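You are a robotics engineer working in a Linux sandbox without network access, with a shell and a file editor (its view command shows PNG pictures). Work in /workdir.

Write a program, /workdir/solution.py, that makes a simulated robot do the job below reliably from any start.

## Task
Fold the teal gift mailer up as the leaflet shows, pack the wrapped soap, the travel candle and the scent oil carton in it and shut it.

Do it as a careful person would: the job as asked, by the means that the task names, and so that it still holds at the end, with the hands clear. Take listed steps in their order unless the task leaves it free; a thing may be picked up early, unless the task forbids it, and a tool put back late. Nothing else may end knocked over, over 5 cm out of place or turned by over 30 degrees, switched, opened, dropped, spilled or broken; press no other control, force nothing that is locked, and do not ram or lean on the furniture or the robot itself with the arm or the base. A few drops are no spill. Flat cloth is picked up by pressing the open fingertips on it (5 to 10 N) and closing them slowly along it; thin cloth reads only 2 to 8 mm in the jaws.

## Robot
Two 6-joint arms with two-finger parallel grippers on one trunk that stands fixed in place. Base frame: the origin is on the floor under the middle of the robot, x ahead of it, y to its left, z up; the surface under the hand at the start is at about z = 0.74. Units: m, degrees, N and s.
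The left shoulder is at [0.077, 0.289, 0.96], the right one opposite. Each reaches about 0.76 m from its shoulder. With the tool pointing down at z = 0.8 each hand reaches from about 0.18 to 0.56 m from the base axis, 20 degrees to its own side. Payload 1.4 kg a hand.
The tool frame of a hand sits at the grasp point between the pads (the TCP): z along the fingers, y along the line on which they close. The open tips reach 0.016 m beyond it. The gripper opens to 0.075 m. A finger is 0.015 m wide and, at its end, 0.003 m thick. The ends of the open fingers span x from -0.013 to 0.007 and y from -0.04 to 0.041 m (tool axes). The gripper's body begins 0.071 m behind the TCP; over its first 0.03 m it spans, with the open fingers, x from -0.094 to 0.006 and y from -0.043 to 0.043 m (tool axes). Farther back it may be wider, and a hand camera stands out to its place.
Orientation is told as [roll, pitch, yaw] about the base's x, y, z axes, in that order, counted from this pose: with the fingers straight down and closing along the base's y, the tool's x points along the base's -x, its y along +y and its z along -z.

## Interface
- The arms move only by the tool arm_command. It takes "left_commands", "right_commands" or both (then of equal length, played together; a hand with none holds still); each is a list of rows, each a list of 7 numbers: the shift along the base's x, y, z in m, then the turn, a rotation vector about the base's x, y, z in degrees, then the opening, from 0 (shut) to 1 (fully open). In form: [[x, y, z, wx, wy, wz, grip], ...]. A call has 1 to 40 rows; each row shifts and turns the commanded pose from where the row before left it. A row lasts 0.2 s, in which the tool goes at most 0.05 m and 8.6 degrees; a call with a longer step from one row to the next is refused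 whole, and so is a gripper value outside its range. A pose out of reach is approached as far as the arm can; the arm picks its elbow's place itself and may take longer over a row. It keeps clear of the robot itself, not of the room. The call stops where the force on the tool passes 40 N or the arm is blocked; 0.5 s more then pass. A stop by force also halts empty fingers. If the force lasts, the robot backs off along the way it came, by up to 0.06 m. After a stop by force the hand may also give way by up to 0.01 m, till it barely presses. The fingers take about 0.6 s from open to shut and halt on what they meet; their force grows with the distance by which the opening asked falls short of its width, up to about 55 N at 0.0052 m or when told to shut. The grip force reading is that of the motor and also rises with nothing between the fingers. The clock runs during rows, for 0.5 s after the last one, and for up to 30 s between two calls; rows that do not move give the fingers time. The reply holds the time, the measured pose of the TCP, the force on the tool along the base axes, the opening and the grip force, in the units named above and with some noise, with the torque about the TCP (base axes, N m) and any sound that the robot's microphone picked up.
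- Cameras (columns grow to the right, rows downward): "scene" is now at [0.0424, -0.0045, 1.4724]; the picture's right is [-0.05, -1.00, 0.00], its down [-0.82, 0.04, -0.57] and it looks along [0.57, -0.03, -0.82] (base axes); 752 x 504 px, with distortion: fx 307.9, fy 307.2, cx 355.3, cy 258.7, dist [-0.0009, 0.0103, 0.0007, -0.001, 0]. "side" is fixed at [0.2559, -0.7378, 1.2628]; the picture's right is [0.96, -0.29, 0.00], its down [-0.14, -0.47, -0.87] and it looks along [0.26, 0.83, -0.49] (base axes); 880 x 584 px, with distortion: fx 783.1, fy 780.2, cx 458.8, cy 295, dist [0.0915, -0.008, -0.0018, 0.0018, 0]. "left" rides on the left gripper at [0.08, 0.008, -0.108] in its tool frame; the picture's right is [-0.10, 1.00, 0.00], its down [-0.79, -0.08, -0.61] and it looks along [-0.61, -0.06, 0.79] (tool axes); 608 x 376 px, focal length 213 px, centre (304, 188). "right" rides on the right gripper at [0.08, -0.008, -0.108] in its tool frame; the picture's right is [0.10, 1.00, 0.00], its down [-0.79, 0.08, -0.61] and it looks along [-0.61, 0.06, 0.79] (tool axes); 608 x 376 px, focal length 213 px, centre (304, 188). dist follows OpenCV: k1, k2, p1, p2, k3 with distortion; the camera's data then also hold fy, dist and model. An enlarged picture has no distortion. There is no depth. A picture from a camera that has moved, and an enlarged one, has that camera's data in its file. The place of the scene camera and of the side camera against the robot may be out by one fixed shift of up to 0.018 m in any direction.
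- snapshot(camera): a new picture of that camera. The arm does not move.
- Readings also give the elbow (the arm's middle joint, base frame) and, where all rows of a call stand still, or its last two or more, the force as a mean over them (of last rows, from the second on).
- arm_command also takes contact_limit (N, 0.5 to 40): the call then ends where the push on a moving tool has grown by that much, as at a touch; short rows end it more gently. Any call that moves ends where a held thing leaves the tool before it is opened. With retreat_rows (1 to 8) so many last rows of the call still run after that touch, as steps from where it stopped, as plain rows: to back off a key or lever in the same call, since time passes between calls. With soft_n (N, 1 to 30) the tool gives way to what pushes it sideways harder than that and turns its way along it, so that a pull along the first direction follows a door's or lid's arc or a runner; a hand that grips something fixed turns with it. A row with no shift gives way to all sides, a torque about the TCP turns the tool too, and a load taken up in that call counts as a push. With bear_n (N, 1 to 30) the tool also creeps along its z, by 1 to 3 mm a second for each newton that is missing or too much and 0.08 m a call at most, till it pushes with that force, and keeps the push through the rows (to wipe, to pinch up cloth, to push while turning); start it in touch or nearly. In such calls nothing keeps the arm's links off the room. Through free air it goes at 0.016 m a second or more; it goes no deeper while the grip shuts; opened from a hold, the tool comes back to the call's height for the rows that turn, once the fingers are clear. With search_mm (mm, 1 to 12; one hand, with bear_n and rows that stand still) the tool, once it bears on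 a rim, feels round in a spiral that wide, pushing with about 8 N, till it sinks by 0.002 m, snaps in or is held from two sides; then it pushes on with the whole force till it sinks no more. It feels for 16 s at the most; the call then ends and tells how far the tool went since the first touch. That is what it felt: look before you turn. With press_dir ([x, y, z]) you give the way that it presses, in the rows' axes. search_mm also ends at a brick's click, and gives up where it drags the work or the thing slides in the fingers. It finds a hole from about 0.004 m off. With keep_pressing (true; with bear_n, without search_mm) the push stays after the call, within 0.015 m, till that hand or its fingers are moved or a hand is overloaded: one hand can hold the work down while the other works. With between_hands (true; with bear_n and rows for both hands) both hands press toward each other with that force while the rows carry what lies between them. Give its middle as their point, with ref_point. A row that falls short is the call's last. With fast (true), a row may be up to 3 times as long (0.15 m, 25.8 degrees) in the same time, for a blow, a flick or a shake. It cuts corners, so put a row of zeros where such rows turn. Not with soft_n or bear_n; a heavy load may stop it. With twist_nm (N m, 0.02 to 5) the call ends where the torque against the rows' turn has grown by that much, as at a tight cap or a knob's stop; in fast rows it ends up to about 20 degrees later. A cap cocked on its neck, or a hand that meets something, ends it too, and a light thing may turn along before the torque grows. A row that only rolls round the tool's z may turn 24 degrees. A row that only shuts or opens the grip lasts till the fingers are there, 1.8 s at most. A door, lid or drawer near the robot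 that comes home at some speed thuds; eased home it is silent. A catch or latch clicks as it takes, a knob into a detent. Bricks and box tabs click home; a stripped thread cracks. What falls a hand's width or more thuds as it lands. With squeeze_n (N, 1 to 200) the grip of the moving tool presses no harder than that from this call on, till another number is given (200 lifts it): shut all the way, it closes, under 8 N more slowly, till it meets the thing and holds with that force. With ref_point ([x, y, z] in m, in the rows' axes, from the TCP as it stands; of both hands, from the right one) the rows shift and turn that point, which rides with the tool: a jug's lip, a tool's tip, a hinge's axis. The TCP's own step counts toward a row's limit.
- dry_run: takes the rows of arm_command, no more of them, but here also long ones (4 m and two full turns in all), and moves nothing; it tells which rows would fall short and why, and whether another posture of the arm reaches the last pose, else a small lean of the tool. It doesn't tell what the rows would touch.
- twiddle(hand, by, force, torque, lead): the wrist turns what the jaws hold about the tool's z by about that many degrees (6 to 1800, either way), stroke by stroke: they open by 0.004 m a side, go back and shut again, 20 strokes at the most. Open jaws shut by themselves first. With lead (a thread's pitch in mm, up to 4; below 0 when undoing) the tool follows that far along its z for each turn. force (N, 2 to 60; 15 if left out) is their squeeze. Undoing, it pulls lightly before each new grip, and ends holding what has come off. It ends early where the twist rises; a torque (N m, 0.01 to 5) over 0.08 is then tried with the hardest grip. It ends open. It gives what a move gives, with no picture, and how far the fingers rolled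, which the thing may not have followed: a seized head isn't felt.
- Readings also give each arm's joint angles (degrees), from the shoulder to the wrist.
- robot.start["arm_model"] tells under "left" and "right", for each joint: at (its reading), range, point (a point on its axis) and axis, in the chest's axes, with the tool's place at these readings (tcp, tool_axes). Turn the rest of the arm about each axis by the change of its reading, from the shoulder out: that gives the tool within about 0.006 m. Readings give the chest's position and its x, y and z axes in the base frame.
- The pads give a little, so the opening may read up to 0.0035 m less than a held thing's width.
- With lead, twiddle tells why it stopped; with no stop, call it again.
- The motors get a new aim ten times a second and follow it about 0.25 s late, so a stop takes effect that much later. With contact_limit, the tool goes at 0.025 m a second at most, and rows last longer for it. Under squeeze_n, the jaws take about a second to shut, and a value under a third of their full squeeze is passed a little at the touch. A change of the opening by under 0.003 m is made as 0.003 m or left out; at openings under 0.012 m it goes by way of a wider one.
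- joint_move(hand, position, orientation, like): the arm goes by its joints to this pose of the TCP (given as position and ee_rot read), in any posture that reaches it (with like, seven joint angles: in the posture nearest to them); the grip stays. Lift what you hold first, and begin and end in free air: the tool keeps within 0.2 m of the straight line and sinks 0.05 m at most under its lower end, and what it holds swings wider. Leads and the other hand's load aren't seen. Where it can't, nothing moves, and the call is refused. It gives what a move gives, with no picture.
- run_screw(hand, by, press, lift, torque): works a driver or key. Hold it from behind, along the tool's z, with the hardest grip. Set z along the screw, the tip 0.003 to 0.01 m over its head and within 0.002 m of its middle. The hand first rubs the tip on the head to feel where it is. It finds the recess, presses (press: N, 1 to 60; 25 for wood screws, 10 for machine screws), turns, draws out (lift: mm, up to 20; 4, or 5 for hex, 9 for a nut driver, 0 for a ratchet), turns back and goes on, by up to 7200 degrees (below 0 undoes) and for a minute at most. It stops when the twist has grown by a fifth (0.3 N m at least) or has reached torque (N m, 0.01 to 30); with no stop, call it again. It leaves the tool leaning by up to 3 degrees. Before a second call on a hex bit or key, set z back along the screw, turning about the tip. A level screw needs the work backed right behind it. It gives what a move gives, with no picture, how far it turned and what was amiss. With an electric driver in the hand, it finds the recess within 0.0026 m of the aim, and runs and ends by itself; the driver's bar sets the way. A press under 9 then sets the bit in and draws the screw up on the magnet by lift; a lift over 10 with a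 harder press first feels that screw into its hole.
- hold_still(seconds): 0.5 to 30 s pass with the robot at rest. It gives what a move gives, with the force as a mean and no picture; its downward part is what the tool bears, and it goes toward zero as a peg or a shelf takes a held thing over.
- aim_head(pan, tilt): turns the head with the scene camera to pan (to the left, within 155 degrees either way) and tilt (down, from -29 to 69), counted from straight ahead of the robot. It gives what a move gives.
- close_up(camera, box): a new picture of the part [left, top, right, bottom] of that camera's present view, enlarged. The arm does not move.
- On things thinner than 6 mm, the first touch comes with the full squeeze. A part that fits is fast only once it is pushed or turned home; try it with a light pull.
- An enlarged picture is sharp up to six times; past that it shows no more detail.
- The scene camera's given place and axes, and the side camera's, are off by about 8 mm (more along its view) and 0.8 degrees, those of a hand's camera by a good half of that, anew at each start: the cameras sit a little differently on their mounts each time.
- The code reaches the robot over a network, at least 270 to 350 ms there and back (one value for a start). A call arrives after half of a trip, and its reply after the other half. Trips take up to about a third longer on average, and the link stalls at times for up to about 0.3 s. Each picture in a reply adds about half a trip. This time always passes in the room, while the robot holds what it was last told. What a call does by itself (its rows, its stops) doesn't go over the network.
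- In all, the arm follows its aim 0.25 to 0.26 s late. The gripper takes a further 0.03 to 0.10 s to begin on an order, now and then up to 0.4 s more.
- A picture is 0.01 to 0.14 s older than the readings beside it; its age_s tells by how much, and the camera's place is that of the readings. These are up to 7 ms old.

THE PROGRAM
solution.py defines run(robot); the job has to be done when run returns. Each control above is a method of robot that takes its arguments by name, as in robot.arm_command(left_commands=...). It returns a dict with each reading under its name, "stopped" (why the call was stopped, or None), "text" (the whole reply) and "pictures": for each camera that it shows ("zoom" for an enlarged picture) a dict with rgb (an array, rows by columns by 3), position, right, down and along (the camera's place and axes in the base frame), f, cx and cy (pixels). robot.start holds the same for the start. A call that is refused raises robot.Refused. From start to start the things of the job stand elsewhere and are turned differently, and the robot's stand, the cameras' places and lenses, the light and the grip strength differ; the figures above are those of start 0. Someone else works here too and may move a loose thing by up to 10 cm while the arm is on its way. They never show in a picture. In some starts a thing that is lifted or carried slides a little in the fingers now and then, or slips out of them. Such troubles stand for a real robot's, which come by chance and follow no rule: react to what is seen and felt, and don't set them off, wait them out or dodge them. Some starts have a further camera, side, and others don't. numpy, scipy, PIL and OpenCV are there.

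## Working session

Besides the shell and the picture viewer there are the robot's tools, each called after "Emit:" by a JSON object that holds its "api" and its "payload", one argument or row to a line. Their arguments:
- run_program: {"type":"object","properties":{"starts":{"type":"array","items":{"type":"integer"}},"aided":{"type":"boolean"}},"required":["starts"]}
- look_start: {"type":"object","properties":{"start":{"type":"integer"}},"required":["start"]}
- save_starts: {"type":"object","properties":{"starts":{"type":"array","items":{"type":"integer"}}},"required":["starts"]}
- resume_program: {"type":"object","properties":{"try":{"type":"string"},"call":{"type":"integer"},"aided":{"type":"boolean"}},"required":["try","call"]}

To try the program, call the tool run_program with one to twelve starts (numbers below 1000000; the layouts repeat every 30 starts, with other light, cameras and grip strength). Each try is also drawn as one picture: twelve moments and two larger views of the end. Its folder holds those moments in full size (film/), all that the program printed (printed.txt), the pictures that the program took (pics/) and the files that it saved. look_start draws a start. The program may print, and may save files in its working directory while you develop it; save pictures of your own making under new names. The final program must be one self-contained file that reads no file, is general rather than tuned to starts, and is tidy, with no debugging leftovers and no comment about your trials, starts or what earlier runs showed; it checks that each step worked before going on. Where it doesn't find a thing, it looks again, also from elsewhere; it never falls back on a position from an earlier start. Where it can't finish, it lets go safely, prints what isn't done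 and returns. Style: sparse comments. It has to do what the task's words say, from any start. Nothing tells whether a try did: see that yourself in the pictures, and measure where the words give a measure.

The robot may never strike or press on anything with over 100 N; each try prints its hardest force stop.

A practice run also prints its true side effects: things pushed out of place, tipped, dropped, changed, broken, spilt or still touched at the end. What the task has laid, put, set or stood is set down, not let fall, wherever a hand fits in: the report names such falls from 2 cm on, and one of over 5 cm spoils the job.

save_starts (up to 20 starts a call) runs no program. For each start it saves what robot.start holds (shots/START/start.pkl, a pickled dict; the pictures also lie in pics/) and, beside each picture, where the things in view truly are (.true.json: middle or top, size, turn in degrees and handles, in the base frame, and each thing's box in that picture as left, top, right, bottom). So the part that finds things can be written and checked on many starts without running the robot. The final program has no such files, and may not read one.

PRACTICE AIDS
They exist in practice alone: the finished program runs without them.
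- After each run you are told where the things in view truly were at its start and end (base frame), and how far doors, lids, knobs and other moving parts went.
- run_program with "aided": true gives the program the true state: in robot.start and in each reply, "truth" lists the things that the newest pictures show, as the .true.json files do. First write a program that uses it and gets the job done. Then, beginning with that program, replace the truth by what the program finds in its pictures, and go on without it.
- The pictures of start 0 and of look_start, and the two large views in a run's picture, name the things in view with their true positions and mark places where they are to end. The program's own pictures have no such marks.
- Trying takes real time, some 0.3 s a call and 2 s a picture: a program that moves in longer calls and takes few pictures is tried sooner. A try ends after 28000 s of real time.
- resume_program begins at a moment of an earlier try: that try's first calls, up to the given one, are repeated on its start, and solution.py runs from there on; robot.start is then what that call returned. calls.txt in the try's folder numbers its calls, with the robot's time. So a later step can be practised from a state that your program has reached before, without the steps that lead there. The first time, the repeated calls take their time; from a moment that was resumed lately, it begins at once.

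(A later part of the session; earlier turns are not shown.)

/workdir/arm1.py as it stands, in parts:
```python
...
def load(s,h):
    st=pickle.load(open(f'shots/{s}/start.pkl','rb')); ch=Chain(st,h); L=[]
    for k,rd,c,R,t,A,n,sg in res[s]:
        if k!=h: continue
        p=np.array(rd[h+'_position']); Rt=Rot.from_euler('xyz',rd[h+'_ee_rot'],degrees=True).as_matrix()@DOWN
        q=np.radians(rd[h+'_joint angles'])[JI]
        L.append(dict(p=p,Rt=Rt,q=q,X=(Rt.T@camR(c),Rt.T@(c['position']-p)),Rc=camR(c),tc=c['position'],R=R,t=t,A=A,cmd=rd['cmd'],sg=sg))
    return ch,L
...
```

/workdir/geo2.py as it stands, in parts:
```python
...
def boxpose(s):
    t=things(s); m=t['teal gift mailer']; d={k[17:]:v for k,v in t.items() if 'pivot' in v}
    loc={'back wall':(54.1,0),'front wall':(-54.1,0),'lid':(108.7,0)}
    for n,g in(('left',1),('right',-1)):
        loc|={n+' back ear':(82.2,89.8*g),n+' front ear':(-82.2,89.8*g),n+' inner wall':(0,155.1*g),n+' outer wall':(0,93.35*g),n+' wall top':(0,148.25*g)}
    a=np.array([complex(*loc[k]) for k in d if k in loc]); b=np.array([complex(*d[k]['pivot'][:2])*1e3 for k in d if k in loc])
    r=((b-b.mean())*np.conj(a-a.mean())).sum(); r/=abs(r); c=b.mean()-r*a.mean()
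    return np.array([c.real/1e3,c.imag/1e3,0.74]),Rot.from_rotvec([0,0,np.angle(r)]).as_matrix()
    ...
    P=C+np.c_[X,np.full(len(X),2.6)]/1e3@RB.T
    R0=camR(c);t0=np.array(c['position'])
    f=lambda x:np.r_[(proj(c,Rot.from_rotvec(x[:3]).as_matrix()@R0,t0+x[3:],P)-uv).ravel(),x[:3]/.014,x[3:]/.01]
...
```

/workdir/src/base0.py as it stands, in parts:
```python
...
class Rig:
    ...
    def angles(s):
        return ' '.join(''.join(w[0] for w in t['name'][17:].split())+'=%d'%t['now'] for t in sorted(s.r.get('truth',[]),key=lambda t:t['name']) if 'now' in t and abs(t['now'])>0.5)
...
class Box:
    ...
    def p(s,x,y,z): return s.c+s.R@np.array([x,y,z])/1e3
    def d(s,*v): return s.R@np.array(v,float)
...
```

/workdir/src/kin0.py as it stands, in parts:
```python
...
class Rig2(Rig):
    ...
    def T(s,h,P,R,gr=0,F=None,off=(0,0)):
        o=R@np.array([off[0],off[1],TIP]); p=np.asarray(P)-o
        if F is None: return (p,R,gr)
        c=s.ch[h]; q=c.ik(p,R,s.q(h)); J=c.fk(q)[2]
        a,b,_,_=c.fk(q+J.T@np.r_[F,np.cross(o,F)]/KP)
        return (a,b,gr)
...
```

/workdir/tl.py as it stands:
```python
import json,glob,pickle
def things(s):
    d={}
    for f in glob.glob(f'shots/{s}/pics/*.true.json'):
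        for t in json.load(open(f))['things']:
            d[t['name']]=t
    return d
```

```bash
mkdir -p /workdir/src && cd /workdir && cat > src/a.py <<'E'
"""Fold the gift mailer, pack the three goods and shut it.

Lengths are in mm, angles in degrees, forces in N. The mailer's own frame has its origin on
the table under the middle of the base, X toward the lid and Y to the left.
"""
import cv2
import numpy as np
from scipy.ndimage import map_coordinates
from scipy.optimize import least_squares
from scipy.spatial.transform import Rotation

TABLE = 740.0
LEFT, RIGHT = 1, -1
SIDES = (LEFT, RIGHT)
NAME = {LEFT: 'left', RIGHT: 'right'}
EX, EY, EZ = np.eye(3)
DOWN = np.diag([-1.0, 1.0, -1.0])


class GiveUp(Exception):
    """The job cannot be carried on."""


def vec(*values):
    return np.array(values, float)


def sin(angle):
    return np.sin(np.radians(angle))


def cos(angle):
    return np.cos(np.radians(angle))


def unit(v):
    return np.asarray(v, float) / np.linalg.norm(v)


def wrap(angle, period=360):
    return (angle + period / 2) % period - period / 2


def turn(axis, angle):
    """Rotation matrix about a unit axis."""
    x, y, z = axis
    k = np.array([[0, -z, y], [z, 0, -x], [-y, x, 0]])
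    return np.eye(3) + sin(angle) * k + (1 - cos(angle)) * k @ k


def from_rotvec(v):
    return Rotation.from_rotvec(v, degrees=True).as_matrix()


def to_rotvec(rot):
    return Rotation.from_matrix(rot).as_rotvec(degrees=True)


E
cat > src/b.py <<'E'
# ---------------------------------------------------------------- arms

JOINTS = [0, 1, 3, 4, 5, 6]
STIFFNESS = np.radians([80e3, 80e3, 80e3, 10e3, 10e3, 10e3])  # N mm per degree
FRICTION = vec(400, 600, 600, 80, 80, 80)  # N mm
TIP = vec(-2.5, 0, 16)  # middle of the fingers' end, in the tool frame
FULL_GAP = 75.0


class Arm:
    """Kinematics of one arm: as the motors read it, and as it truly stands."""

    def __init__(self, start, side):
        model = start['arm_model'][NAME[side]]
        chest = np.array(start['chest position'])
        self.side = side
        self.zero = np.array(model['at'])[JOINTS]
        self.range = np.array(model['range'])[JOINTS]
        self.points = 1e3 * (np.array(model['point'])[JOINTS] + chest)
        self.axes = [unit(a) for a in np.array(model['axis'])[JOINTS]]
        self.tcp = 1e3 * (np.array(model['tcp']) + chest)
        self.tool = Rotation.from_matrix(np.array(model['tool_axes']).T).as_matrix()
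        self.offsets, self.shift = np.zeros(6), np.zeros(3)
        self.lens_turn, self.lens_shift = np.zeros(3), np.zeros(3)

    def read(self, q):
        """Fingertip, tool axes, Jacobian (per degree) and joint places for these joint angles."""
        rot, move, axes, points = np.eye(3), np.zeros(3), [], []
        for axis, point, angle in zip(self.axes, self.points, q - self.zero):
            axes.append(rot @ axis)
            points.append(rot @ point + move)
            step = turn(axis, angle)
            move = move + rot @ (point - step @ point)
            rot = rot @ step
        axes, points = np.array(axes), np.array(points)
        tip = rot @ (self.tcp + self.tool @ TIP) + move
        jacobian = np.vstack([np.radians(np.cross(axes, tip - points).T), axes.T])
        return tip, rot @ self.tool, jacobian, points

    def true(self, q):
        tip, rot, jacobian, points = self.read(q + self.offsets)
        return tip + self.shift, rot, jacobian, points + self.shift

    def solve(self, model, tip, rot, q):
        """Joint angles at which the model comes nearest to a pose, and by how much it misses."""
        q, scale = np.array(q, float), vec(1, 1, 1, 4, 4, 4)
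        for _ in range(30):
            at, axes, jacobian, _ = model(q)
            error = scale * np.r_[tip - at, to_rotvec(rot @ axes.T)]
            if abs(error).max() < 0.01:
                break
            jacobian = scale[:, None] * jacobian
            step = np.linalg.solve(jacobian.T @ jacobian + 1e-3 * np.eye(6), jacobian.T @ error)
            q = np.clip(q + step * min(1, 25 / abs(step).max()), *self.range.T)
        return q, abs(error).max()

    def guess(self, tip):
        out = tip - self.points[0]
        swing = -self.side * np.degrees(np.arctan2(out[1], out[0]))
        return vec(swing, 35, 90, 40, 90, swing)

    def margin(self, tip, rot):
        """How comfortably a pose is reached, roughly in degrees; negative if it is not."""
        q, miss = self.solve(self.true, tip, rot, self.guess(tip))
        if miss > 0.5:
            return -miss / 5
        points = self.true(q)[3]
        upper, lower = points[2] - points[1], points[3] - points[2]
        bend = np.degrees(np.arccos(unit(upper) @ unit(lower)))
        body = [tip + rot @ p for p in ([105, 0, -140], [-42, 0, -110], [-42, 0, -210])] + [points[3]]
        slab = min(max(p[0] - 167, p[2] - 893) - r for p, r in zip(body, (25, 65, 40, 45)))
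        pole = min(np.hypot(*p[:2]) for p in body) - 130
        return min((q - self.range[:, 0]).min(), (self.range[:, 1] - q).min(), bend - 15, slab / 2, pole / 2)


class Way:
    """A waypoint: true fingertip place, tool axes, finger gap, and the force to exert there."""

    def __init__(self, tip, rot, gap=0.0, force=(0, 0, 0)):
        self.tip, self.rot, self.gap = np.array(tip, float), rot, gap
        self.force = np.array(force, float)


class Hands:
    """Moves both hands by true poses, and keeps track of what the robot was told."""

    def __init__(self, robot):
        self.robot = robot
        self.state = dict(robot.start)
        self.arms = {s: Arm(robot.start, s) for s in SIDES}
        self.told = {s: self.reading(s) for s in SIDES}
        self.gaps = {s: self.gap(s) for s in SIDES}

    def note(self, reply):
        self.state.update(reply)
        return reply

    def reading(self, side):
        rot = Rotation.from_euler('xyz', self.state[NAME[side] + '_ee_rot'], degrees=True).as_matrix() @ DOWN
        return 1e3 * np.array(self.state[NAME[side] + '_position']) + rot @ TIP, rot

    def gap(self, side):
        return min(FULL_GAP, 1e3 * self.state[NAME[side] + '_finger_gap'])

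    def joints(self, side):
        arm = self.arms[side]
        return arm.solve(arm.read, *self.reading(side), np.array(self.state[NAME[side] + '_joint angles'])[JOINTS])[0]

    def pose(self, side):
        return self.arms[side].true(self.joints(side))[:2]

    def tip(self, side):
        return self.pose(side)[0]

    def force(self, side):
        """What the fingertip exerts, from how far the soft joints lag behind their aim."""
        arm, q = self.arms[side], self.joints(side)
        torque = STIFFNESS * (arm.solve(arm.read, *self.told[side], q)[0] - q)
        lever = np.degrees(arm.true(q)[2][:3].T)
        return np.linalg.lstsq(lever / FRICTION[:, None], torque / FRICTION, rcond=None)[0]

    def aim(self, side, way):
        """The pose to command so that the hand stands at the waypoint and exerts its force."""
        arm = self.arms[side]
        q = arm.solve(arm.true, way.tip, way.rot, arm.guess(way.tip))[0]
        q = q + np.degrees(arm.true(q)[2][:3].T) @ way.force / STIFFNESS
        return arm.read(q)[:2]

    def move(self, paths, step=35.0, rest=0, **options):
        """Play a path (or one waypoint) for each hand named; False if the call ended early."""
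        paths = {s: p if isinstance(p, list) else [p] for s, p in paths.items()}
        rows = {s: [] for s in paths}
        for i in range(max(map(len, paths.values()))):
            moves, count = {}, 1
            for s, path in paths.items():
                way = path[min(i, len(path) - 1)]
                (tip, rot), (tip0, rot0) = self.aim(s, way), self.told[s]
                shift, spin = tip - rot @ TIP - tip0 + rot0 @ TIP, to_rotvec(rot @ rot0.T)
                count = max(count, int(np.ceil(max(np.linalg.norm(shift) / step, np.linalg.norm(spin) / 8))))
                moves[s], self.told[s], self.gaps[s] = np.r_[shift / 1e3, spin], (tip, rot), way.gap
            for s in paths:
                rows[s] += [[*(moves[s] / count).tolist(), float(self.gaps[s] / FULL_GAP)]] * count
        for s in paths:
            rows[s] += [[0.0] * 6 + [float(self.gaps[s] / FULL_GAP)]] * rest
        for i in range(0, len(next(iter(rows.values()))), 40):
            reply = self.note(self.robot.arm_command(
                **{NAME[s] + '_commands': rows[s][i:i + 40] for s in paths}, **options))
            if reply['stopped'] or any('out of reach' in key for key in reply):
                for s in paths:
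                    self.told[s] = self.reading(s)
                return False
        return True

    def jump(self, side, way):
        """Go through free air by joints; this also pins down what the robot was told."""
        tip, rot = self.aim(side, way)
        arm = self.arms[side]
        like = np.insert(arm.solve(arm.read, tip, rot, arm.guess(tip))[0], 2, 0)
        self.note(self.robot.joint_move(
            hand=NAME[side], position=((tip - rot @ TIP) / 1e3).tolist(), like=like.tolist(),
            orientation=Rotation.from_matrix(rot @ DOWN).as_euler('xyz', degrees=True).tolist()))
        self.told[side] = tip, rot


E
cat > src/c.py <<'E'
# ---------------------------------------------------------------- the mailer

CARD = 2.5


class Panel:
    """A rigid piece of the blank. Its outline is given flat, and it folds up about its crease."""

    def __init__(self, parent, crease, outward, outline, creased, holes=()):
        self.parent = parent
        self.crease = vec(*crease, CARD / 2)
        self.outward = vec(*outward, 0)
        self.axis = np.cross(self.outward, EZ)
        outline = np.array(outline, float)
        hull = cv2.convexHull(outline.astype('float32'))[:, 0].astype(float)
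        sides = np.roll(hull, -1, 0) - hull
        self.normals = sides[:, ::-1] * [1, -1] / np.linalg.norm(sides, axis=1)[:, None]
        self.limits = (self.normals * hull).sum(1)
        self.outline = np.c_[outline, np.full(len(outline), CARD / 2)]
        marks = []
        for loop, sign in [(outline, 1)] + [(np.array(h, float), -1) for h in holes]:
            sign *= np.sign(cv2.contourArea(loop.astype('float32'), True))
            for i, (a, b) in enumerate(zip(loop, np.roll(loop, -1, 0))):
                length = np.linalg.norm(b - a)
                normal = sign * (b - a)[::-1] * [1, -1] / length
                count = int(length / 5) if length > 6 else 0
                cut = loop is not outline or i not in creased
                marks += [[*(a + (b - a) * (k + 0.5) / count), CARD / 2, *normal, 0, cut] for k in range(count)]
        self.marks = np.array(marks).reshape(-1, 7)


def both_halves(half):
    return half + [(x, -y) for x, y in half[::-1]]


def make_panels():
    slots = [[(a * 17, b * 84.7), (a * 39.7, b * 84.7), (a * 39.7, b * 89.4), (a * 17, b * 89.4)]
             for a in (1, -1) for b in (1, -1)]
    panels = {
        'base': Panel(None, (0, 0), (1, 0), both_halves([(-54.1, 93.3), (54.1, 93.3)]), range(4), slots),
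        'front': Panel('base', (-54.1, 0), (-1, 0), both_halves(
            [(-54.1, 91.1), (-108.7, 91.1), (-108.7, 10.8), (-103.3, 9.4), (-98.6, 3.5)]), (0, 8, 9)),
        'back': Panel('base', (54.1, 0), (1, 0), both_halves([(54.1, 91.1), (109.3, 91.1)]), range(4)),
        'lid': Panel('back', (108.7, 0), (1, 0), both_halves([(108.7, 83), (213.5, 83)]), range(4)),
        'tuck': Panel('lid', (212.3, 0), (1, 0), both_halves(
            [(212.3, 77.6), (239, 77.6), (248, 75.8), (255.3, 71), (260, 63.7), (261.8, 55)]), (11,))}
    ear = [(57.3, 89.8), (57.3, 136.3), (61, 140.2), (91.2, 140.2), (105.3, 115), (107, 89.8)]
    for side in SIDES:
        for name, parent, crease, outline, creased in (
                ('front ear', 'front', 89.8, [(-x, y) for x, y in ear], (5,)),
                ('back ear', 'back', 89.8, ear, (5,)),
                ('outer', 'base', 93.3, [(55.3, 93.3), (55.3, 149.5), (-55.3, 149.5), (-55.3, 93.3)], (1, 3)),
                ('top', ('outer', side), 148.2, [(51, 148.2), (51, 156.3), (-51, 156.3), (-51, 148.2)], (1, 3)),
                ('inner', ('top', side), 155.1, [
                    (51, 155.1), (48.4, 208.8), (38.5, 208.8), (17.5, 208.8), (-17.5, 208.8), (-38.5, 208.8),
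                    (-48.4, 208.8), (-51, 155.1)], (2, 4, 7)),
                ('wing', 'lid', 81.7, [
                    (111.3, 81.7), (112.5, 90), (116, 97), (121.5, 104.5), (130, 112.5), (141.5, 120),
                    (155.3, 128.3), (190.6, 128.3), (206.7, 81.7)], (8,))):
            panels[name, side] = Panel(
                parent, (0, side * crease), (0, side), [(x, side * y) for x, y in outline], creased)
    return panels


PANELS = make_panels()


class Mailer:
    """Where the mailer lies (x, y, heading) and how far each crease is folded."""

    def __init__(self, place, angles=None):
        self.place = np.array(place, float)
        self.angles = dict(angles or {name: 0.0 for name in PANELS})

    def folded(self, changes):
        return Mailer(self.place, {**self.angles, **changes})

    @property
    def rot(self):
        return turn(EZ, self.place[2])

    def at(self, *point):
        return vec(*self.place[:2], TABLE) + self.rot @ vec(*point)

    def way(self, *direction):
        return self.rot @ vec(*direction)

    def local(self, point):
        return (point - self.at(0, 0, 0)) @ self.rot

    def frames(self):
        """For each panel, the rotation and shift that take its flat outline into the room."""
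        frames = {'base': (self.rot, self.at(0, 0, 0))}
        for name, panel in PANELS.items():
            if panel.parent:
                rot, shift = frames[panel.parent]
                fold = turn(panel.axis, self.angles[name])
                frames[name] = rot @ fold, shift + rot @ (panel.crease - fold @ panel.crease)
        return frames


def carried_by(name):
    """A panel and all that hangs on it."""
    return [name] + [n for child, p in PANELS.items() if p.parent == name for n in carried_by(child)]


E
cat > src/d.py <<'E'
# ---------------------------------------------------------------- pictures


class View:
    """A picture with its camera."""

    def __init__(self, picture):
        self.rgb = picture['rgb'].astype('float32')
        self.rot = Rotation.from_matrix(np.c_[picture['right'], picture['down'], picture['along']]).as_matrix()
        self.eye = 1e3 * np.array(picture['position'])
        self.f, self.centre = picture['f'], vec(picture['cx'], picture['cy'])
        self.size = vec(*self.rgb.shape[1::-1])
        red, green, blue = cv2.GaussianBlur(self.rgb, (0, 0), 0.8).transpose(2, 0, 1)
        self.teal = ((green + blue) / 2 - red > 0.2 * green + 3) & (green > 0.8 * blue)
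        wood = (red > green) & (green > 1.1 * blue) & (red > np.percentile(red, 70))
        # This mix of colours is zero both on the table and on the card's dark cut edges.
        self.card = green - red * (np.median(green[wood] / red[wood]) if wood.sum() > 100 else 0.82)

    def project(self, points):
        seen = (points - self.eye) @ self.rot
        return self.centre + self.f * seen[..., :2] / np.maximum(seen[..., 2:], 1e-3)

    def shows(self, pixels, border=3):
        return ((pixels > border) & (pixels < self.size - 1 - border)).all(-1)

    def from_above(self, height, low, high, cell):
        """The picture as a map of a level plane: rows run along x, columns along y."""
        x, y = np.meshgrid(np.arange(low[0], high[0], cell), np.arange(low[1], high[1], cell), indexing='ij')
        return self.project(np.stack([x, y, np.full(x.shape, height)], -1)).astype('float32')


def sample(image, pixels, order=1):
    return map_coordinates(image, [pixels[..., 1], pixels[..., 0]], order=order, mode='nearest')


def first_hits(frames, eye, points):
    """For the rays from the eye through the points: how far along (1 at the point) each panel is met."""
    hits = np.full((len(PANELS), len(points)), np.inf)
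    for row, (name, panel) in zip(hits, PANELS.items()):
        rot, shift = frames[name]
        origin, rays = (eye - shift) @ rot, (points - eye) @ rot
        share = (CARD / 2 - origin[2]) / np.where(abs(rays[:, 2]) < 1e-9, 1e-9, rays[:, 2])
        inside = ((origin[:2] + share[:, None] * rays[:, :2]) @ panel.normals.T < panel.limits).all(1)
        row[inside & (share > 0)] = share[inside & (share > 0)]
    return hits


def outline_marks(mailer, view, names=PANELS):
    """Points on those panel edges that should show, with the direction off the card in the picture."""
    frames, order = mailer.frames(), list(PANELS)
    points, outs, faces, cuts, owners = [], [], [], [], []
    for name in names:
        (rot, shift), marks = frames[name], PANELS[name].marks
        middle = marks[:, :3] @ rot.T + shift
        face = np.sign((view.eye - middle) @ rot[:, 2])[:, None] * rot[:, 2]
        points.append(middle + face * CARD / 2)
        outs.append(marks[:, 3:6] @ rot.T)
        faces.append(face)
        cuts.append(marks[:, 6] > 0)
        owners.append(np.full(len(marks), order.index(name)))
    points, outs, faces, cuts, owners = map(np.concatenate, (points, outs, faces, cuts, owners))
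    pixels = view.project(points)
    along = view.project(points + 0.1 * np.cross(faces, outs)) - pixels
    normals = along[:, ::-1] * [1, -1] / (np.linalg.norm(along, axis=1)[:, None] + 1e-12)
    spread = ((view.project(points + 0.1 * outs) - pixels) * normals).sum(1) * 10
    normals *= np.sign(spread)[:, None]
    rim = ((view.project(points - CARD * faces) - pixels) * normals).sum(1)
    depth = (points - view.eye) @ view.rot[:, 2]
    hidden = first_hits(frames, view.eye, points)
    hidden[owners, np.arange(len(points))] = np.inf
    beyond = points + np.c_[normals, np.zeros(len(points))] @ view.rot.T * np.maximum(2.5, 2 * depth / view.f)[:, None]
    bare = np.isinf(first_hits(frames, view.eye, beyond)).all(0)
    keep = (view.shows(pixels) & (depth > 30) & (hidden.min(0) > 1 - 1 / np.maximum(depth, 1))
            & (abs(spread) * depth / view.f > 0.12) & (bare | cuts & (rim > 0.6)))
    return points[keep], pixels[keep], normals[keep], owners[keep]


def edge_strength(view, pixels, normals, offsets):
    """How sharply the card ends at each offset (in pixels, half a pixel apart) from each mark."""
    steps = np.arange(offsets[0] - 1.5, offsets[-1] + 1.1, 0.5)
    places = pixels[:, None] + steps[:, None] * normals[:, None]
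    card = sample(view.card, places)
    return (card[:, 1:-4] - card[:, 5:]) / (abs(card[:, :-5]) + 15) * sample(view.teal, places[:, :-5], 0), card


def match_edges(view, pixels, normals, reach):
    """For each mark, how far off the card's edge is found, and whether it is found at all."""
    offsets = np.arange(-reach - 0.5, reach + 0.6, 0.5)
    strength, card = edge_strength(view, pixels, normals, offsets)
    drop = (card[:, 1:-4] - card[:, 5:]) * (strength > 0.1)
    best = np.argmax(drop * np.exp(-0.4 * (offsets / reach) ** 2), 1)
    found = (best > 0) & (best < len(offsets) - 1)
    rows, best = np.arange(len(best)), np.clip(best, 1, len(offsets) - 2)
    a, b, c = (drop[rows, best + k] for k in (-1, 0, 1))
    fine = np.clip(0.5 * (a - c) / np.minimum(a - 2 * b + c, -1e-6), -1, 1)
    return offsets[best] + 0.5 * fine, found & (strength[rows, best] > 0.14)


def fit_edges(mailer, view, reaches, camera=None, place=None, creases=None):
    """Draw the model onto the card's edges. The arguments give the leeway of the camera (degrees, mm),
    of the mailer's place and of the creases. Returns the share and the number of marks that fit."""
    creases, order = creases or {}, list(PANELS)
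    leeway = np.r_[np.repeat(camera or (), 3), place or (), list(creases.values())]
    moved = np.zeros(len(leeway))
    for reach in reaches:
        points, pixels, normals, owners = outline_marks(mailer, view)
        if len(points) < 10:
            return 0.0, 0
        misses, found = match_edges(view, pixels, normals, reach)
        seen = (points - view.eye) @ view.rot
        pull = np.c_[normals, -(normals * seen[:, :2]).sum(1) / seen[:, 2]] * view.f / seen[:, 2:] @ view.rot.T
        columns, frames = [], mailer.frames()
        if camera:
            columns += [*-np.radians(np.cross(points - view.eye, pull)).T, *-pull.T]
        if place:
            columns += [*pull.T[:2], np.radians(np.cross(points - mailer.at(0, 0, 0), pull)[:, 2])]
        for name in creases:
            (rot, shift), panel = frames[name], PANELS[name]
            lever = np.cross(points - (rot @ panel.crease + shift), pull) @ rot @ panel.axis
            columns.append(np.radians(lever) * np.isin(owners, [order.index(n) for n in carried_by(name)]))
        jacobian, step = np.array(columns).T, np.zeros(len(leeway))
        prior = (max(0.7, reach / 3) / leeway) ** 2
        for _ in range(5):
            weights = found / (1 + ((misses - jacobian @ step) / max(0.6, reach / 5)) ** 2)
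            step = np.linalg.solve(jacobian.T @ (jacobian * weights[:, None]) + np.diag(prior),
                                   jacobian.T @ (weights * misses) - prior * moved)
        good = found & (abs(misses - jacobian @ step) < 1.2)
        moved += step
        if camera:
            view.rot, view.eye, step = from_rotvec(step[:3]) @ view.rot, view.eye + step[3:6], step[6:]
        if place:
            mailer.place, step = mailer.place + step[:3], step[3:]
        for name, change in zip(creases, step):
            mailer.angles[name] += change
    return good.mean(), int(good.sum())


def find_blank(view):
    """The flat blank's rough place, and how well its shape fits there."""
    cell, low = 5, vec(-100, -600)
    grid = view.from_above(TABLE, low, (1100, 900), cell)
    teal = cv2.remap(view.teal.astype('float32'), grid, None, cv2.INTER_LINEAR)
    best = (-1, None)
    for heading in range(-180, 180, 4):
        shape = np.zeros((121, 121), 'uint8')
        for panel in PANELS.values():
            corners = (panel.outline @ turn(EZ, heading).T)[:, 1::-1] / cell + 60
            cv2.fillPoly(shape, [np.round(corners * 16).astype('int32')], 1, shift=4)
        weights = (2.0 * shape - cv2.dilate(shape, np.ones((9, 9)))).astype('float32') / shape.sum()
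        _, score, _, (column, row) = cv2.minMaxLoc(cv2.matchTemplate(teal, weights, cv2.TM_CCORR))
        best = max(best, (score, (*(low + cell * (vec(row, column) + 60)), heading)))
    return Mailer(best[1]), best[0]


def slide_onto_card(mailer, view, reach=60):
    """Turn a camera that is some degrees out till the model roughly covers the card in its picture."""
    shape = np.zeros(view.teal.shape, 'uint8')
    for name, (rot, shift) in mailer.frames().items():
        corners = PANELS[name].outline @ rot.T + shift
        if ((corners - view.eye) @ view.rot[:, 2]).min() > 15:
            cv2.fillPoly(shape, [np.round(view.project(corners)).astype('int32')], 1)
    lit = view.rgb.max(2) > 0.4 * np.percentile(view.rgb, 80)
    evidence = np.pad(np.where(view.teal, 1, -1.0 * lit).astype('float32'), reach)
    spot = cv2.minMaxLoc(cv2.matchTemplate(evidence, shape.astype('float32') - 0.5, cv2.TM_CCORR))[3]
    right, down = np.degrees((vec(*spot) - reach) / view.f)
    view.rot = view.rot @ from_rotvec([down, -right, 0])


def find_fingertip(rgb, pixel, reach=26):
    """The top of the dark finger whose tip is expected near this pixel."""
    left, top = np.round(pixel - reach).astype(int)
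    patch = cv2.resize(rgb[top:top + 2 * reach + 12, left:left + 2 * reach].max(2), None, fx=4, fy=4)
    dark = patch < (np.percentile(patch[-40:], 8) + np.median(patch[:40])) / 2
    count, labels, stats, _ = cv2.connectedComponentsWithStats(dark.astype('uint8'))
    if count < 2:
        return None
    rows, columns = np.nonzero(labels == 1 + np.argmax(stats[1:, 4]))
    near = rows < rows.min() + 6
    if rows.min() == 0 or np.ptp(columns[near]) > 40:
        return None
    return vec(left, top) + (vec(columns[near].mean(), rows.min() - 0.5) + 0.5) / 4 - 0.5


E
cat > src/e.py <<'E'
# ---------------------------------------------------------------- calibration

FINGER_CORNER = vec(3.5, 1.05, 16) - TIP  # the corner of a finger that its camera sees uppermost


class Sighting:
    """One picture of the flat blank from a hand, with the arm's readings."""

    def __init__(self, picture, q, reading, gap):
        self.view, self.q, self.gap = View(picture), q, gap
        tip, rot = reading
        self.lens = rot.T @ self.view.rot, (self.view.eye - tip) @ rot

    def mount(self, arm):
        return self.lens[0] @ from_rotvec(arm.lens_turn), self.lens[1] + arm.lens_shift

    def expected(self, arm):
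        (tip, rot, _, _), (lens_rot, lens_at) = arm.true(self.q), self.mount(arm)
        return rot @ lens_rot, tip + rot @ lens_at

    def fingertip(self, arm, sign):
        lens_rot, lens_at = self.mount(arm)
        seen = (FINGER_CORNER * [1, sign, 1] + sign * self.gap / 2 * EY - lens_at) @ lens_rot
        return self.view.centre + self.view.f * seen[:2] / seen[2]

    def misfit(self, arm):
        rot, eye = self.expected(arm)
        tip_in_camera = -self.lens[1] @ self.lens[0]
        return np.r_[to_rotvec(self.view.rot @ rot.T) / 0.15,
                     (self.view.eye - eye + (self.view.rot - rot) @ tip_in_camera) / 0.7]


def fit_arm(arm, sightings, fingertips=()):
    """Joint offsets, base shift and camera mount that explain the pictures. Returns the misfit of each."""
    leeway = np.r_[1.5, 0.7, 0.7, 3, 3, 3, [15] * 3, [0.5] * 3, [5] * 3]

    def misfits(x):
        arm.offsets, arm.shift, arm.lens_turn, arm.lens_shift = np.split(x * leeway, [6, 9, 12])
        return np.concatenate([s.misfit(arm) for s in sightings] + [x] + [
            (s.fingertip(arm, sign) - pixel) / 0.3 for s, sign, pixel in fingertips])

    start = np.r_[arm.offsets, arm.shift, arm.lens_turn, arm.lens_shift] / leeway
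    misfits(least_squares(misfits, start, loss='soft_l1', f_scale=2, diff_step=None, max_nfev=15).x)
    return [abs(s.misfit(arm)).max() for s in sightings]


def find_fingertips(arm, sightings):
    found = []
    for signs, group in (((0,), [s for s in sightings if s.gap < 3]), (SIDES, [s for s in sightings if s.gap > 70])):
        if len(group) > 1:
            rgb = np.max([s.view.rgb for s in group], 0)
            found += [(group[0], sign, find_fingertip(rgb, group[0].fingertip(arm, sign))) for sign in signs]
    return [f for f in found if f[2] is not None]


def locate_camera(arm, sighting, mailer, rough):
    """Find the hand's camera against the blank; False if the picture does not tell."""
    view = sighting.view
    view.rot, view.eye = sighting.expected(arm)
    if rough:
        slide_onto_card(mailer, view)
    share, count = fit_edges(mailer, view, [20, 20, 16, 12, 8, 6, 4, 3, 2, 2], camera=(3, 15))
    return share > 0.4 and count > 90


E
cat > t_cal.py <<'E'
import pickle,time
exec(''.join(open(f'src/{k}.py').read() for k in 'abcde'))
np.set_printoptions(suppress=True,precision=2,linewidth=200)
from geo2 import boxpose
class Fake: pass
for s in (0,18,1):
    out,st=pickle.load(open(f'runs/017_start{s}/cal.pkl','rb')); C,RB=boxpose(s); t0=time.time()
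    v=View(out[0][2]); m,sc=find_blank(v); print(s,m.place,sc,time.time()-t0)
    print(fit_edges(m,v,[20,12,8,5,3],place=(20,20,5)),m.place,C*1e3,to_rotvec(RB)[2]); e0=v.eye.copy()
    print(fit_edges(m,v,[5,3,2,2],camera=(1,10)),v.eye-e0)
    r=Fake(); r.start=st; H=Hands(r)
    for side in SIDES:
        S=[];arm=H.arms[side]
        for k,rd,c in out:
            if k==NAME[side]: H.note(rd); S.append(Sighting(c,H.joints(side),H.reading(side),H.gap(side)))
        ok=[locate_camera(arm,x,m,True) for x in S]; print(side,''.join('01'[int(o)] for o in ok),time.time()-t0)
        S=[x for x,o in zip(S,ok) if o]
        mf=fit_arm(arm,S); F=find_fingertips(arm,S); print('  pred-meas',[(x.fingertip(arm,g)-p) for x,g,p in F],np.max(mf),arm.lens_shift)
        mf=fit_arm(arm,S,F); print('  pred-meas',[(x.fingertip(arm,g)-p) for x,g,p in F],np.max(mf),arm.lens_shift,arm.offsets,arm.shift)
        ref=np.array([arm.true(x.q)[0] for x in S])
        for n in (4,6,8):
            E=[]
            for i in range(3):
                a=Arm(st,side); fit_arm(a,S[i*5:i*5+n],F); d=np.linalg.norm(np.array([a.true(x.q)[0] for x in S])-ref,axis=1); E+=[d.mean(),d.max()]
            print('  n',n,np.array(E))
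E
time python3 t_cal.py
```

```text
Traceback (most recent call last):
  File "/workdir/t_cal.py", line 8, in <module>
    v=View(out[0][2]); m,sc=find_blank(v); print(s,m.place,sc,time.time()-t0)
                            ~~~~~~~~~~^^^
  File "<string>", line 478, in find_blank
cv2.error: OpenCV(4.12.0) /io/opencv/modules/imgproc/src/templmatch.cpp:1168: error: (-215:Assertion failed) (depth == CV_8U || depth == CV_32F) && type == _templ.type() && _img.dims() <= 2 in function 'matchTemplate'


real	0m0.765s
user	0m0.592s
sys	0m0.199s
```

```bash
cd /workdir; sed -i "s|weights = (2.0 \* shape - cv2.dilate(shape, np.ones((9, 9)))).astype('float32') / shape.sum()|weights = ((2.0 * shape - cv2.dilate(shape, np.ones((9, 9)))) / shape.sum()).astype('float32')|" src/d.py; time python3 t_cal.py
```

```text
0 [425. 145.  12.] 0.9394527673721313 0.15053439140319824
(np.float64(0.2507462686567164), 84) [422.2  149.21   9.7 ] [412.69 129.76 740.  ] 8.842730763693773
(np.float64(0.9701492537313433), 325) [  7.68   8.07 -13.43]
1 1111111111111111111111 1.8265085220336914
  pred-meas [array([0.33, 3.47]), array([-2.38,  1.93]), array([2.71, 2.72])] 2.045996540272616 [-7.18  8.14  5.63]
  pred-meas [array([0.19, 1.19]), array([-2.23, -0.02]), array([2.17, 0.12])] 3.409397786002488 [-8.53  7.55  5.3 ] [-0.71 -0.15  0.15  4.06  0.22 -1.21] [22.58 15.25 -3.97]
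  n 4 [3.58 4.51 4.89 6.35 3.37 4.84]
  n 6 [3.47 3.98 3.03 3.71 2.45 2.78]
  n 8 [2.4  3.12 0.99 1.07 2.03 2.46]
-1 1111111111111111111111 7.1755077838897705
  pred-meas [array([0.23, 3.26]), array([-2.  ,  3.64]), array([2.71, 3.57])] 2.385232054892169 [ 2.88 -1.89 -2.54]
  pred-meas [array([-0.03,  0.1 ]), array([-2.25,  0.34]), array([2.53, 0.57])] 2.5113820598384535 [ 1.31 -1.24 -3.99] [ 0.22  0.22  0.13 -0.35 -1.88  0.03] [14.83 11.   -1.11]
  n 4 [4.33 4.66 5.76 6.52 5.82 6.35]
  n 6 [3.85 4.09 3.14 3.62 1.82 2.6 ]
  n 8 [3.3  3.62 2.53 2.88 0.79 1.07]
18 [465. 110.   0.] 0.9694347977638245 0.13045692443847656
(np.float64(0.3194029850746269), 107) [461.68 113.89  -0.6 ] [464.86 104.97 740.  ] -0.8006110294762662
(np.float64(0.9850746268656716), 330) [  5.76   0.87 -12.07]
1 1111111111111111111111 1.7327721118927002
  pred-meas [array([-0.13,  3.21]), array([-2.41,  3.42]), array([3.26, 2.03])] 2.803615125349164 [-4.91  4.12  2.7 ]
  pred-meas [array([-0.21,  0.72]), array([-2.42,  0.68]), array([ 3.19, -0.22])] 4.106960361136303 [-6.27  4.31  1.83] [-0.31  0.03  0.06 -0.73 -0.36 -0.96] [-6.79  9.05 -0.49]
  n 4 [4.28 5.55 6.4  8.04 4.93 6.96]
  n 6 [1.65 2.05 2.94 3.55 4.49 6.23]
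  n 8 [1.07 1.46 1.71 2.26 2.68 3.83]
-1 1111111111111111111111 6.99677586555481
  pred-meas [array([-0.26,  4.37]), array([-1.71,  4.81]), array([2.48, 4.31])] 2.292327756080761 [ 6.06 -2.75 -0.73]
  pred-meas [array([-0.2 ,  0.25]), array([-1.73,  0.53]), array([2.71, 0.36])] 4.1834648274363415 [ 4.12 -2.2  -2.85] [ 0.25  0.09  0.14 -1.69  0.38 -0.55] [-8.26  7.13 -0.89]
  n 4 [3.11 3.38 3.34 3.59 4.46 5.49]
  n 6 [2.97 3.48 2.5  2.68 0.93 1.17]
  n 8 [3.24 3.79 2.07 2.32 0.82 1.2 ]
1 [490.  75.   4.] 0.9458572268486023 0.12678170204162598
(np.float64(0.24770642201834864), 81) [488.49  72.75   5.79] [484.9   68.62 740.  ] 4.414218122594019
(np.float64(0.9785932721712538), 320) [ 12.71 -11.31  -8.25]
1 1111111111111111111111 1.7612054347991943
  pred-meas [array([-0.04,  4.12]), array([-2.67,  4.63]), array([2.56, 3.5 ])] 2.439474839665484 [-6.61 -1.84  6.69]
  pred-meas [array([-0.14,  0.44]), array([-2.68,  0.78]), array([ 2.41, -0.03])] 3.6102072140040655 [-8.54 -1.84  5.45] [-0.98  0.27 -0.2  -2.48  1.96 -3.07] [-13.39  -9.48   0.7 ]
  n 4 [4.42 6.06 5.54 7.   4.33 6.02]
  n 6 [2.44 2.79 3.11 3.64 4.45 5.92]
  n 8 [1.19 1.45 1.69 2.37 2.81 3.73]
-1 1111111111111111111111 7.178894281387329
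  pred-meas [array([-0.8 ,  5.87]), array([-1.72,  5.5 ]), array([2.14, 6.5 ])] 3.2271734876485025 [-1.77  6.    3.29]
  pred-meas [array([-0.18,  0.35]), array([-1.43,  0.3 ]), array([3.02, 0.66])] 4.26711332580667 [-4.32  5.54  0.51] [ 1.74  0.18  0.6  -3.18  1.24  1.92] [ 2.67 -9.67  2.24]
  n 4 [3.13 3.35 2.8  3.61 4.7  5.52]
  n 6 [2.95 3.36 2.64 3.   0.96 1.24]
  n 8 [3.28 3.54 1.58 2.03 0.65 1.01]
real	0m32.318s
user	0m32.004s
sys	0m0.347s
```

```bash
cd /workdir; python3 - <<'E'
s=open('src/e.py').read()
a=s.index("    start = np.r_[arm.offsets"); b=s.index("    return [abs(s.misfit")
s=s[:a]+'''    x = np.r_[arm.offsets, arm.shift, arm.lens_turn, arm.lens_shift] / leeway
    for tolerance in (1e3, 10, 3, 3):
        errors = misfits(x)
        jacobian = np.array([(misfits(x + 1e-4 * e) - errors) / 1e-4 for e in np.eye(len(x))]).T
        weights = (1 + (errors / tolerance) ** 2) ** -0.5
        x = x - np.linalg.lstsq(jacobian * weights[:, None], errors * weights, rcond=None)[0]
    misfits(x)
'''+s[b:]
s=s.replace("vec(3.5, 1.05, 16)","vec(6.5, 2.0, 16)")
open('src/e.py','w').write(s)
E
sed -i '/from scipy.optimize import least_squares/d' src/a.py; time python3 t_cal.py
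```

```text
0 [425. 145.  12.] 0.9394527673721313 0.14082694053649902
(np.float64(0.2507462686567164), 84) [422.2  149.21   9.7 ] [412.69 129.76 740.  ] 8.842730763693773
(np.float64(0.9701492537313433), 325) [  7.68   8.07 -13.43]
1 1111111111111111111111 1.8137543201446533
  pred-meas [array([-0.33, -0.6 ]), array([-0.68, -2.42]), array([-0.14, -1.1 ])] 2.048620358040756 [-7.18  8.15  5.63]
  pred-meas [array([0.11, 0.64]), array([-0.06, -0.75]), array([-0.03, -0.28])] 2.0247262877061143 [-6.63  7.35  6.45] [-0.73  0.08 -0.02  3.98  0.2  -1.25] [22.99 15.47 -1.95]
  n 4 [0.68 1.55 0.49 1.1  0.59 1.06]
  n 6 [0.49 0.92 0.42 1.18 0.57 0.86]
  n 8 [0.4  0.94 0.19 0.31 0.34 0.55]
-1 1111111111111111111111 4.646709203720093
  pred-meas [array([ 0.68, -0.4 ]), array([0.42, 0.22]), array([ 1.1 , -0.31])] 2.3975044031965798 [ 2.88 -1.89 -2.54]
  pred-meas [array([-0.03, -0.25]), array([-0.09,  0.08]), array([0.29, 0.14])] 2.4080206306918788 [ 2.92 -0.93 -2.24] [ 0.17  0.43  0.23 -0.66 -1.91 -0.13] [15.23 10.82  2.68]
  n 4 [0.6  1.37 1.03 1.4  0.65 1.06]
  n 6 [0.6  1.35 0.75 0.95 0.49 0.81]
  n 8 [0.49 0.66 0.8  1.14 0.33 0.52]
18 [465. 110.   0.] 0.9694347977638245 0.1292109489440918
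(np.float64(0.3194029850746269), 107) [461.68 113.89  -0.6 ] [464.86 104.97 740.  ] -0.8006110294762662
(np.float64(0.9850746268656716), 330) [  5.76   0.87 -12.07]
1 1111111111111111111111 1.7494313716888428
  pred-meas [array([-0.62, -0.79]), array([-0.69, -0.83]), array([ 0.58, -1.72])] 2.8142467830051916 [-4.92  4.13  2.68]
  pred-meas [array([-0.46,  0.25]), array([-0.16,  0.03]), array([ 0.46, -0.53])] 2.7944950243610047 [-4.82  4.18  3.77] [-0.33  0.17  0.04 -0.88 -0.39 -1.02] [-6.68  9.41  2.43]
  n 4 [0.72 0.95 1.32 2.88 0.98 1.82]
  n 6 [0.58 0.96 0.39 0.57 0.72 1.39]
  n 8 [0.53 0.76 0.2  0.34 0.53 1.11]
-1 1111111111111111111111 4.691007614135742
  pred-meas [array([0.2 , 0.78]), array([0.75, 1.44]), array([0.81, 0.49])] 2.2961651618656935 [ 6.06 -2.75 -0.73]
  pred-meas [array([-0.45, -0.06]), array([0.16, 0.24]), array([0.24, 0.03])] 2.4390035352197206 [ 5.83 -1.66 -1.24] [ 0.2   0.25  0.23 -1.93  0.37 -0.75] [-7.83  6.78  2.44]
  n 4 [0.45 0.9  0.71 1.07 0.67 1.04]
  n 6 [0.2  0.47 0.82 1.04 0.22 0.32]
  n 8 [0.42 0.57 0.67 0.76 0.38 0.51]
1 [490.  75.   4.] 0.9458572268486023 0.12677955627441406
(np.float64(0.24770642201834864), 81) [488.49  72.75   5.79] [484.9   68.62 740.  ] 4.414218122594019
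(np.float64(0.9785932721712538), 320) [ 12.71 -11.31  -8.25]
1 1111111111111111111111 1.736222267150879
  pred-meas [array([-0.48,  0.02]), array([-0.73,  0.26]), array([-0.07, -0.33])] 2.4489906595877824 [-6.61 -1.84  6.68]
  pred-meas [array([-0.14,  0.05]), array([-0.21,  0.19]), array([ 0.14, -0.2 ])] 2.468053752056713 [-6.74 -1.96  6.98] [-0.98  0.45 -0.21 -2.68  1.95 -3.07] [-13.    -9.17   3.82]
  n 4 [0.95 1.23 1.02 2.22 0.87 1.55]
  n 6 [0.66 0.99 0.42 0.56 0.74 1.36]
  n 8 [0.48 0.66 0.15 0.25 0.51 0.96]
-1 1111111111111111111111 4.680047512054443
  pred-meas [array([-0.49,  2.23]), array([0.74, 1.86]), array([0.17, 2.35])] 3.25791959720851 [-1.77  6.    3.29]
  pred-meas [array([-0.62,  0.22]), array([0.31, 0.01]), array([0.28, 0.17])] 3.3677827825817026 [-2.48  5.97  1.98] [ 1.68  0.3   0.68 -3.38  1.21  1.77] [ 3.27 -9.73  5.33]
  n 4 [0.72 1.27 1.02 1.18 0.94 1.97]
  n 6 [0.4  0.67 0.91 1.   0.76 1.13]
  n 8 [0.4  0.56 0.56 0.86 0.6  0.94]
real	0m18.494s
user	0m18.435s
sys	0m0.244s
```

```bash
cd /workdir
cat > src/f.py <<'E'
# ---------------------------------------------------------------- looking and moving about

# Where a hand looks at the blank from: along its reach, across it, height; lean back, lean aside, roll.
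LOOKOUTS = [(-40, 0, 170, 10, 0, 0), (-60, 60, 110, 35, 25, 50), (20, 40, 70, 10, 35, -70),
            (-110, 0, 80, 42, 0, 0), (-20, -50, 90, 25, -30, -60), (-60, -40, 100, 15, -25, 75),
            (0, 0, 130, 20, 10, 30), (-70, 20, 120, 25, -10, -30)]


def posture(back=0.0, aside=0.0, roll=0.0):
    """Tool axes for a hand that leans toward -X and toward +Y, with its jaws turned from Y by roll."""
    along = -unit([-np.tan(np.radians(back)), np.tan(np.radians(aside)), 1])
    across = unit(np.cross(turn(EZ, roll) @ EY, along))
    return np.c_[across, np.cross(along, across), along]


class Station:
    """The robot at its table: both hands, the head's camera and what is known of the mailer."""

    def __init__(self, robot):
        self.robot, self.hands = robot, Hands(robot)
        self.mailer = self.scene = None
        self.head_turn, self.head_shift = np.eye(3), np.zeros(3)

    def home(self, side):
        return Way((250, 460 if side == LEFT else -420, 920), DOWN)

    def park(self, *sides):
        self.hands.move({s: self.home(s) for s in sides}, step=45)

    def corrected(self, picture):
        view = View(picture)
        view.rot, view.eye = self.head_turn @ view.rot, view.eye + self.head_shift
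        return view

    def enlarge(self, points, border=30):
        """A close-up from the head's camera that takes in these points."""
        pixels, size = self.scene.project(np.array(points)), self.scene.size
        middle = (pixels.max(0) + pixels.min(0)) / 2
        half = size * np.clip(((np.ptp(pixels, axis=0) / 2 + border * self.scene.f / 800) / size).max(), 0.085, 0.5)
        middle = np.clip(middle, half, size - half)
        box = [int(v) for v in np.r_[middle - half, middle + half]]
        return self.corrected(self.robot.close_up(camera='scene', box=box)['pictures']['zoom'])

    def picture_of(self, mailer, border=30):
        return self.enlarge(np.vstack([PANELS[n].outline @ r.T + t for n, (r, t) in mailer.frames().items()]), border)

    def survey(self):
        """Find the flat blank and set the head's camera right by it."""
        for pan in (6, 30, -20):
            self.hands.note(self.robot.aim_head(pan=pan, tilt=60))
            self.head_turn, self.head_shift = np.eye(3), np.zeros(3)
            self.scene = View(self.robot.snapshot(camera='scene')['pictures']['scene'])
            mailer, score = find_blank(self.scene)
            if score < 0.6:
                continue
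            view = self.picture_of(mailer)
            rot, eye = view.rot, view.eye
            fit_edges(mailer, view, [20, 12, 8, 6], place=(20, 20, 5))
            share, count = fit_edges(mailer, view, [8, 5, 3, 2, 2], camera=(1, 10))
            if share > 0.7 and count > 200:
                self.mailer, self.head_turn, self.head_shift = mailer, view.rot @ rot.T, view.eye - eye
                return
        raise GiveUp('the flat mailer was not found')

    def lookout(self, side, spec, gap):
        arm, (along, across, height, back, aside, roll) = self.hands.arms[side], spec
        out = self.mailer.at(20, 0, 0) - arm.points[0]
        facing = turn(EZ, np.degrees(np.arctan2(out[1], out[0])))
        rot, distance = facing @ posture(back, side * aside, side * roll), np.hypot(*out[:2]) + along
        for _ in range(12):
            tip = vec(*arm.points[0][:2], TABLE) + facing @ vec(distance, side * across, height)
            if arm.margin(tip, rot) > 5:
                return Way(tip, rot, gap)
            distance += 25 * np.sign(430 - distance)
        return None

    def calibrate_arm(self, side):
        """Learn how the arm truly stands from its own camera's pictures of the blank."""
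        hands, arm, sightings = self.hands, self.hands.arms[side], []
        for i, spec in enumerate(LOOKOUTS):
            way = self.lookout(side, spec, 0.0 if i % 2 else FULL_GAP)
            if way is None or len(sightings) >= 6:
                continue
            hands.move({side: way}, step=45, rest=3)
            picture = hands.note(self.robot.snapshot(camera=NAME[side]))['pictures'][NAME[side]]
            sighting = Sighting(picture, hands.joints(side), hands.reading(side), hands.gap(side))
            if locate_camera(arm, sighting, self.mailer, rough=len(sightings) < 2):
                sightings.append(sighting)
                fit_arm(arm, sightings)
        self.park(side)
        fingertips = find_fingertips(arm, sightings)
        misfits = fit_arm(arm, sightings, fingertips)
        say('calibrated', side, np.round(misfits, 1), len(fingertips), arm.offsets, arm.shift, arm.lens_shift)
        return len(fingertips) > 0 and sum(m < 5 for m in misfits) >= 5

    def calibrate(self):
        self.park(*SIDES)
        for side in SIDES:
            self.hands.jump(side, self.home(side))
        for _ in range(3):
            self.survey()
            sound = all(self.calibrate_arm(side) for side in SIDES)
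            if sound and fit_edges(self.mailer, self.picture_of(self.mailer), [2], place=(0.1, 0.1, 0.1))[0] > 0.7:
                return
        raise GiveUp('the arms could not be calibrated')


E
cat > src/dev.py <<'E'
# ======== dev harness
import pickle, os, glob, time
np.set_printoptions(suppress=True, precision=1, linewidth=220)
def say(*a): print(*[round(float(x),1) if isinstance(x,(float,np.floating)) else x for x in a])
class Counted:
    def __init__(s,robot,n=0): s._r=robot; s.start=robot.start; s.Refused=robot.Refused; s.n=n; s.truth={t['name']:t for t in robot.start.get('truth',[])}; s.clock=0; s.last={}
    def __getattr__(s,k):
        f=getattr(s._r,k)
        def g(**kw):
            s.n+=1; r=f(**kw); s.clock=r.get('clock',s.clock); s.last=r
            s.truth.update({t['name']:t for t in r.get('truth',[])})
            odd=[f'{a}: {v}'[:200] for a,v in r.items() if a not in ('stopped','text','clock','chest position','chest axes','head pan, tilt','truth','pictures') and not a.startswith(('left_','right_')) and 'joints allow' not in a]
            if (odd or r.get('stopped')) and k!='dry_run': print('  !',s.n,k,r.get('stopped'),odd)
            return r
        return g
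def plain(o): return {k:v for k,v in vars(o).items() if k not in('robot','hands','arms','scene','mailer','rgb','teal','card')}
def ck(j,name):
    st={k:v for k,v in j.hands.state.items() if k!='pictures'}
    pickle.dump(dict(n=j.robot.n,job=plain(j),hands={**plain(j.hands),'state':st},arms={s:plain(a) for s,a in j.hands.arms.items()},scene=plain(j.scene),mailer=plain(j.mailer),truth=j.robot.truth),open(f'ck_{name}.pkl','wb'))
    print(f'== ck {name} call {j.robot.n} t={j.robot.clock}')
def new(cls,d): o=cls.__new__(cls); vars(o).update(d); return o
def resume(robot,cls,tr,name):
    d=pickle.load(open(f'/workdir/runs/{tr}/ck_{name}.pkl','rb')); r=Counted(robot,d['n']); r.truth={**d['truth'],**r.truth}
    j=new(cls,d['job']); j.robot=r; j.hands=new(Hands,d['hands']); j.hands.robot=r; j.hands.arms={s:new(Arm,a) for s,a in d['arms'].items()}
    j.scene=new(View,d['scene']); j.mailer=new(Mailer,d['mailer']); return j
TN={'front':'front wall','back':'back wall','lid':'lid','tuck':'tuck flap'}
for _s in SIDES:
    for _a,_b in (('front ear','front ear'),('back ear','back ear'),('outer','outer wall'),('top','wall top'),('inner','inner wall'),('wing','lid wing')): TN[_a,_s]=NAME[_s]+' '+_b
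def short(n): return n if isinstance(n,str) else NAME[n[1]][0].upper()+''.join(w[:2] for w in n[0].split())
def true_angles(j): return {k:j.robot.truth['teal gift mailer '+v]['now'] for k,v in TN.items() if 'teal gift mailer '+v in j.robot.truth}
def true_place(j):
    m=j.robot.truth['teal gift mailer']; return vec(1e3*m['centre'][0],1e3*m['centre'][1],m['yaw']+90)
def fmt(a): return ' '.join(f'{short(k)}={v:.0f}' for k,v in a.items() if abs(v)>0.5)
def tr(j,tag,*sides):
    m=j.mailer; h=j.hands
    print(tag,' '.join(f'{NAME[s][0]}:{m.local(h.tip(s))} F{h.force(s)@m.rot}' for s in sides),'|',fmt(true_angles(j)),'|',true_place(j) if j.robot.truth else '')
E
cat > mk.sh <<'E'
cd /workdir; cat $(ls src/?.py) src/dev.py - > solution.py; python3 -m py_compile solution.py && echo built
E
sh mk.sh <<'E'
def run(robot):
    j=Station(Counted(robot)); t0=time.time(); j.calibrate(); print(time.time()-t0,j.mailer.place,true_place(j)); ck(j,'cal'); h=j.hands; m=j.mailer
    for side in SIDES:
        for (b,a,r) in ((0,0,0),(25,0,0),(-15,15,0),(40,0,0),(0,30,0),(10,45,0),(25,25,-90),(20,40,-90)):
            R=m.rot@posture(b,side*a,side*r); P=m.at(0,side*60,CARD)
            mg=h.arms[side].margin(P,R)
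            if mg<2: print(side,b,a,r,'margin',mg); continue
            h.move({side:[Way(P+30*EZ,R),Way(P+6*EZ,R)]},rest=1); e=h.tip(side)-P-6*EZ
            h.move({side:Way(P,R,0,-5*EZ)},step=4,rest=2)
            t,Rt=h.pose(side); print(side,b,a,r,'free err',e,'tip',t-P,'F',h.force(side),'down in tool',np.round(-EZ@Rt*100))
            h.move({side:Way(P+30*EZ,R)})
        j.park(side)
E
```

```text
built
```

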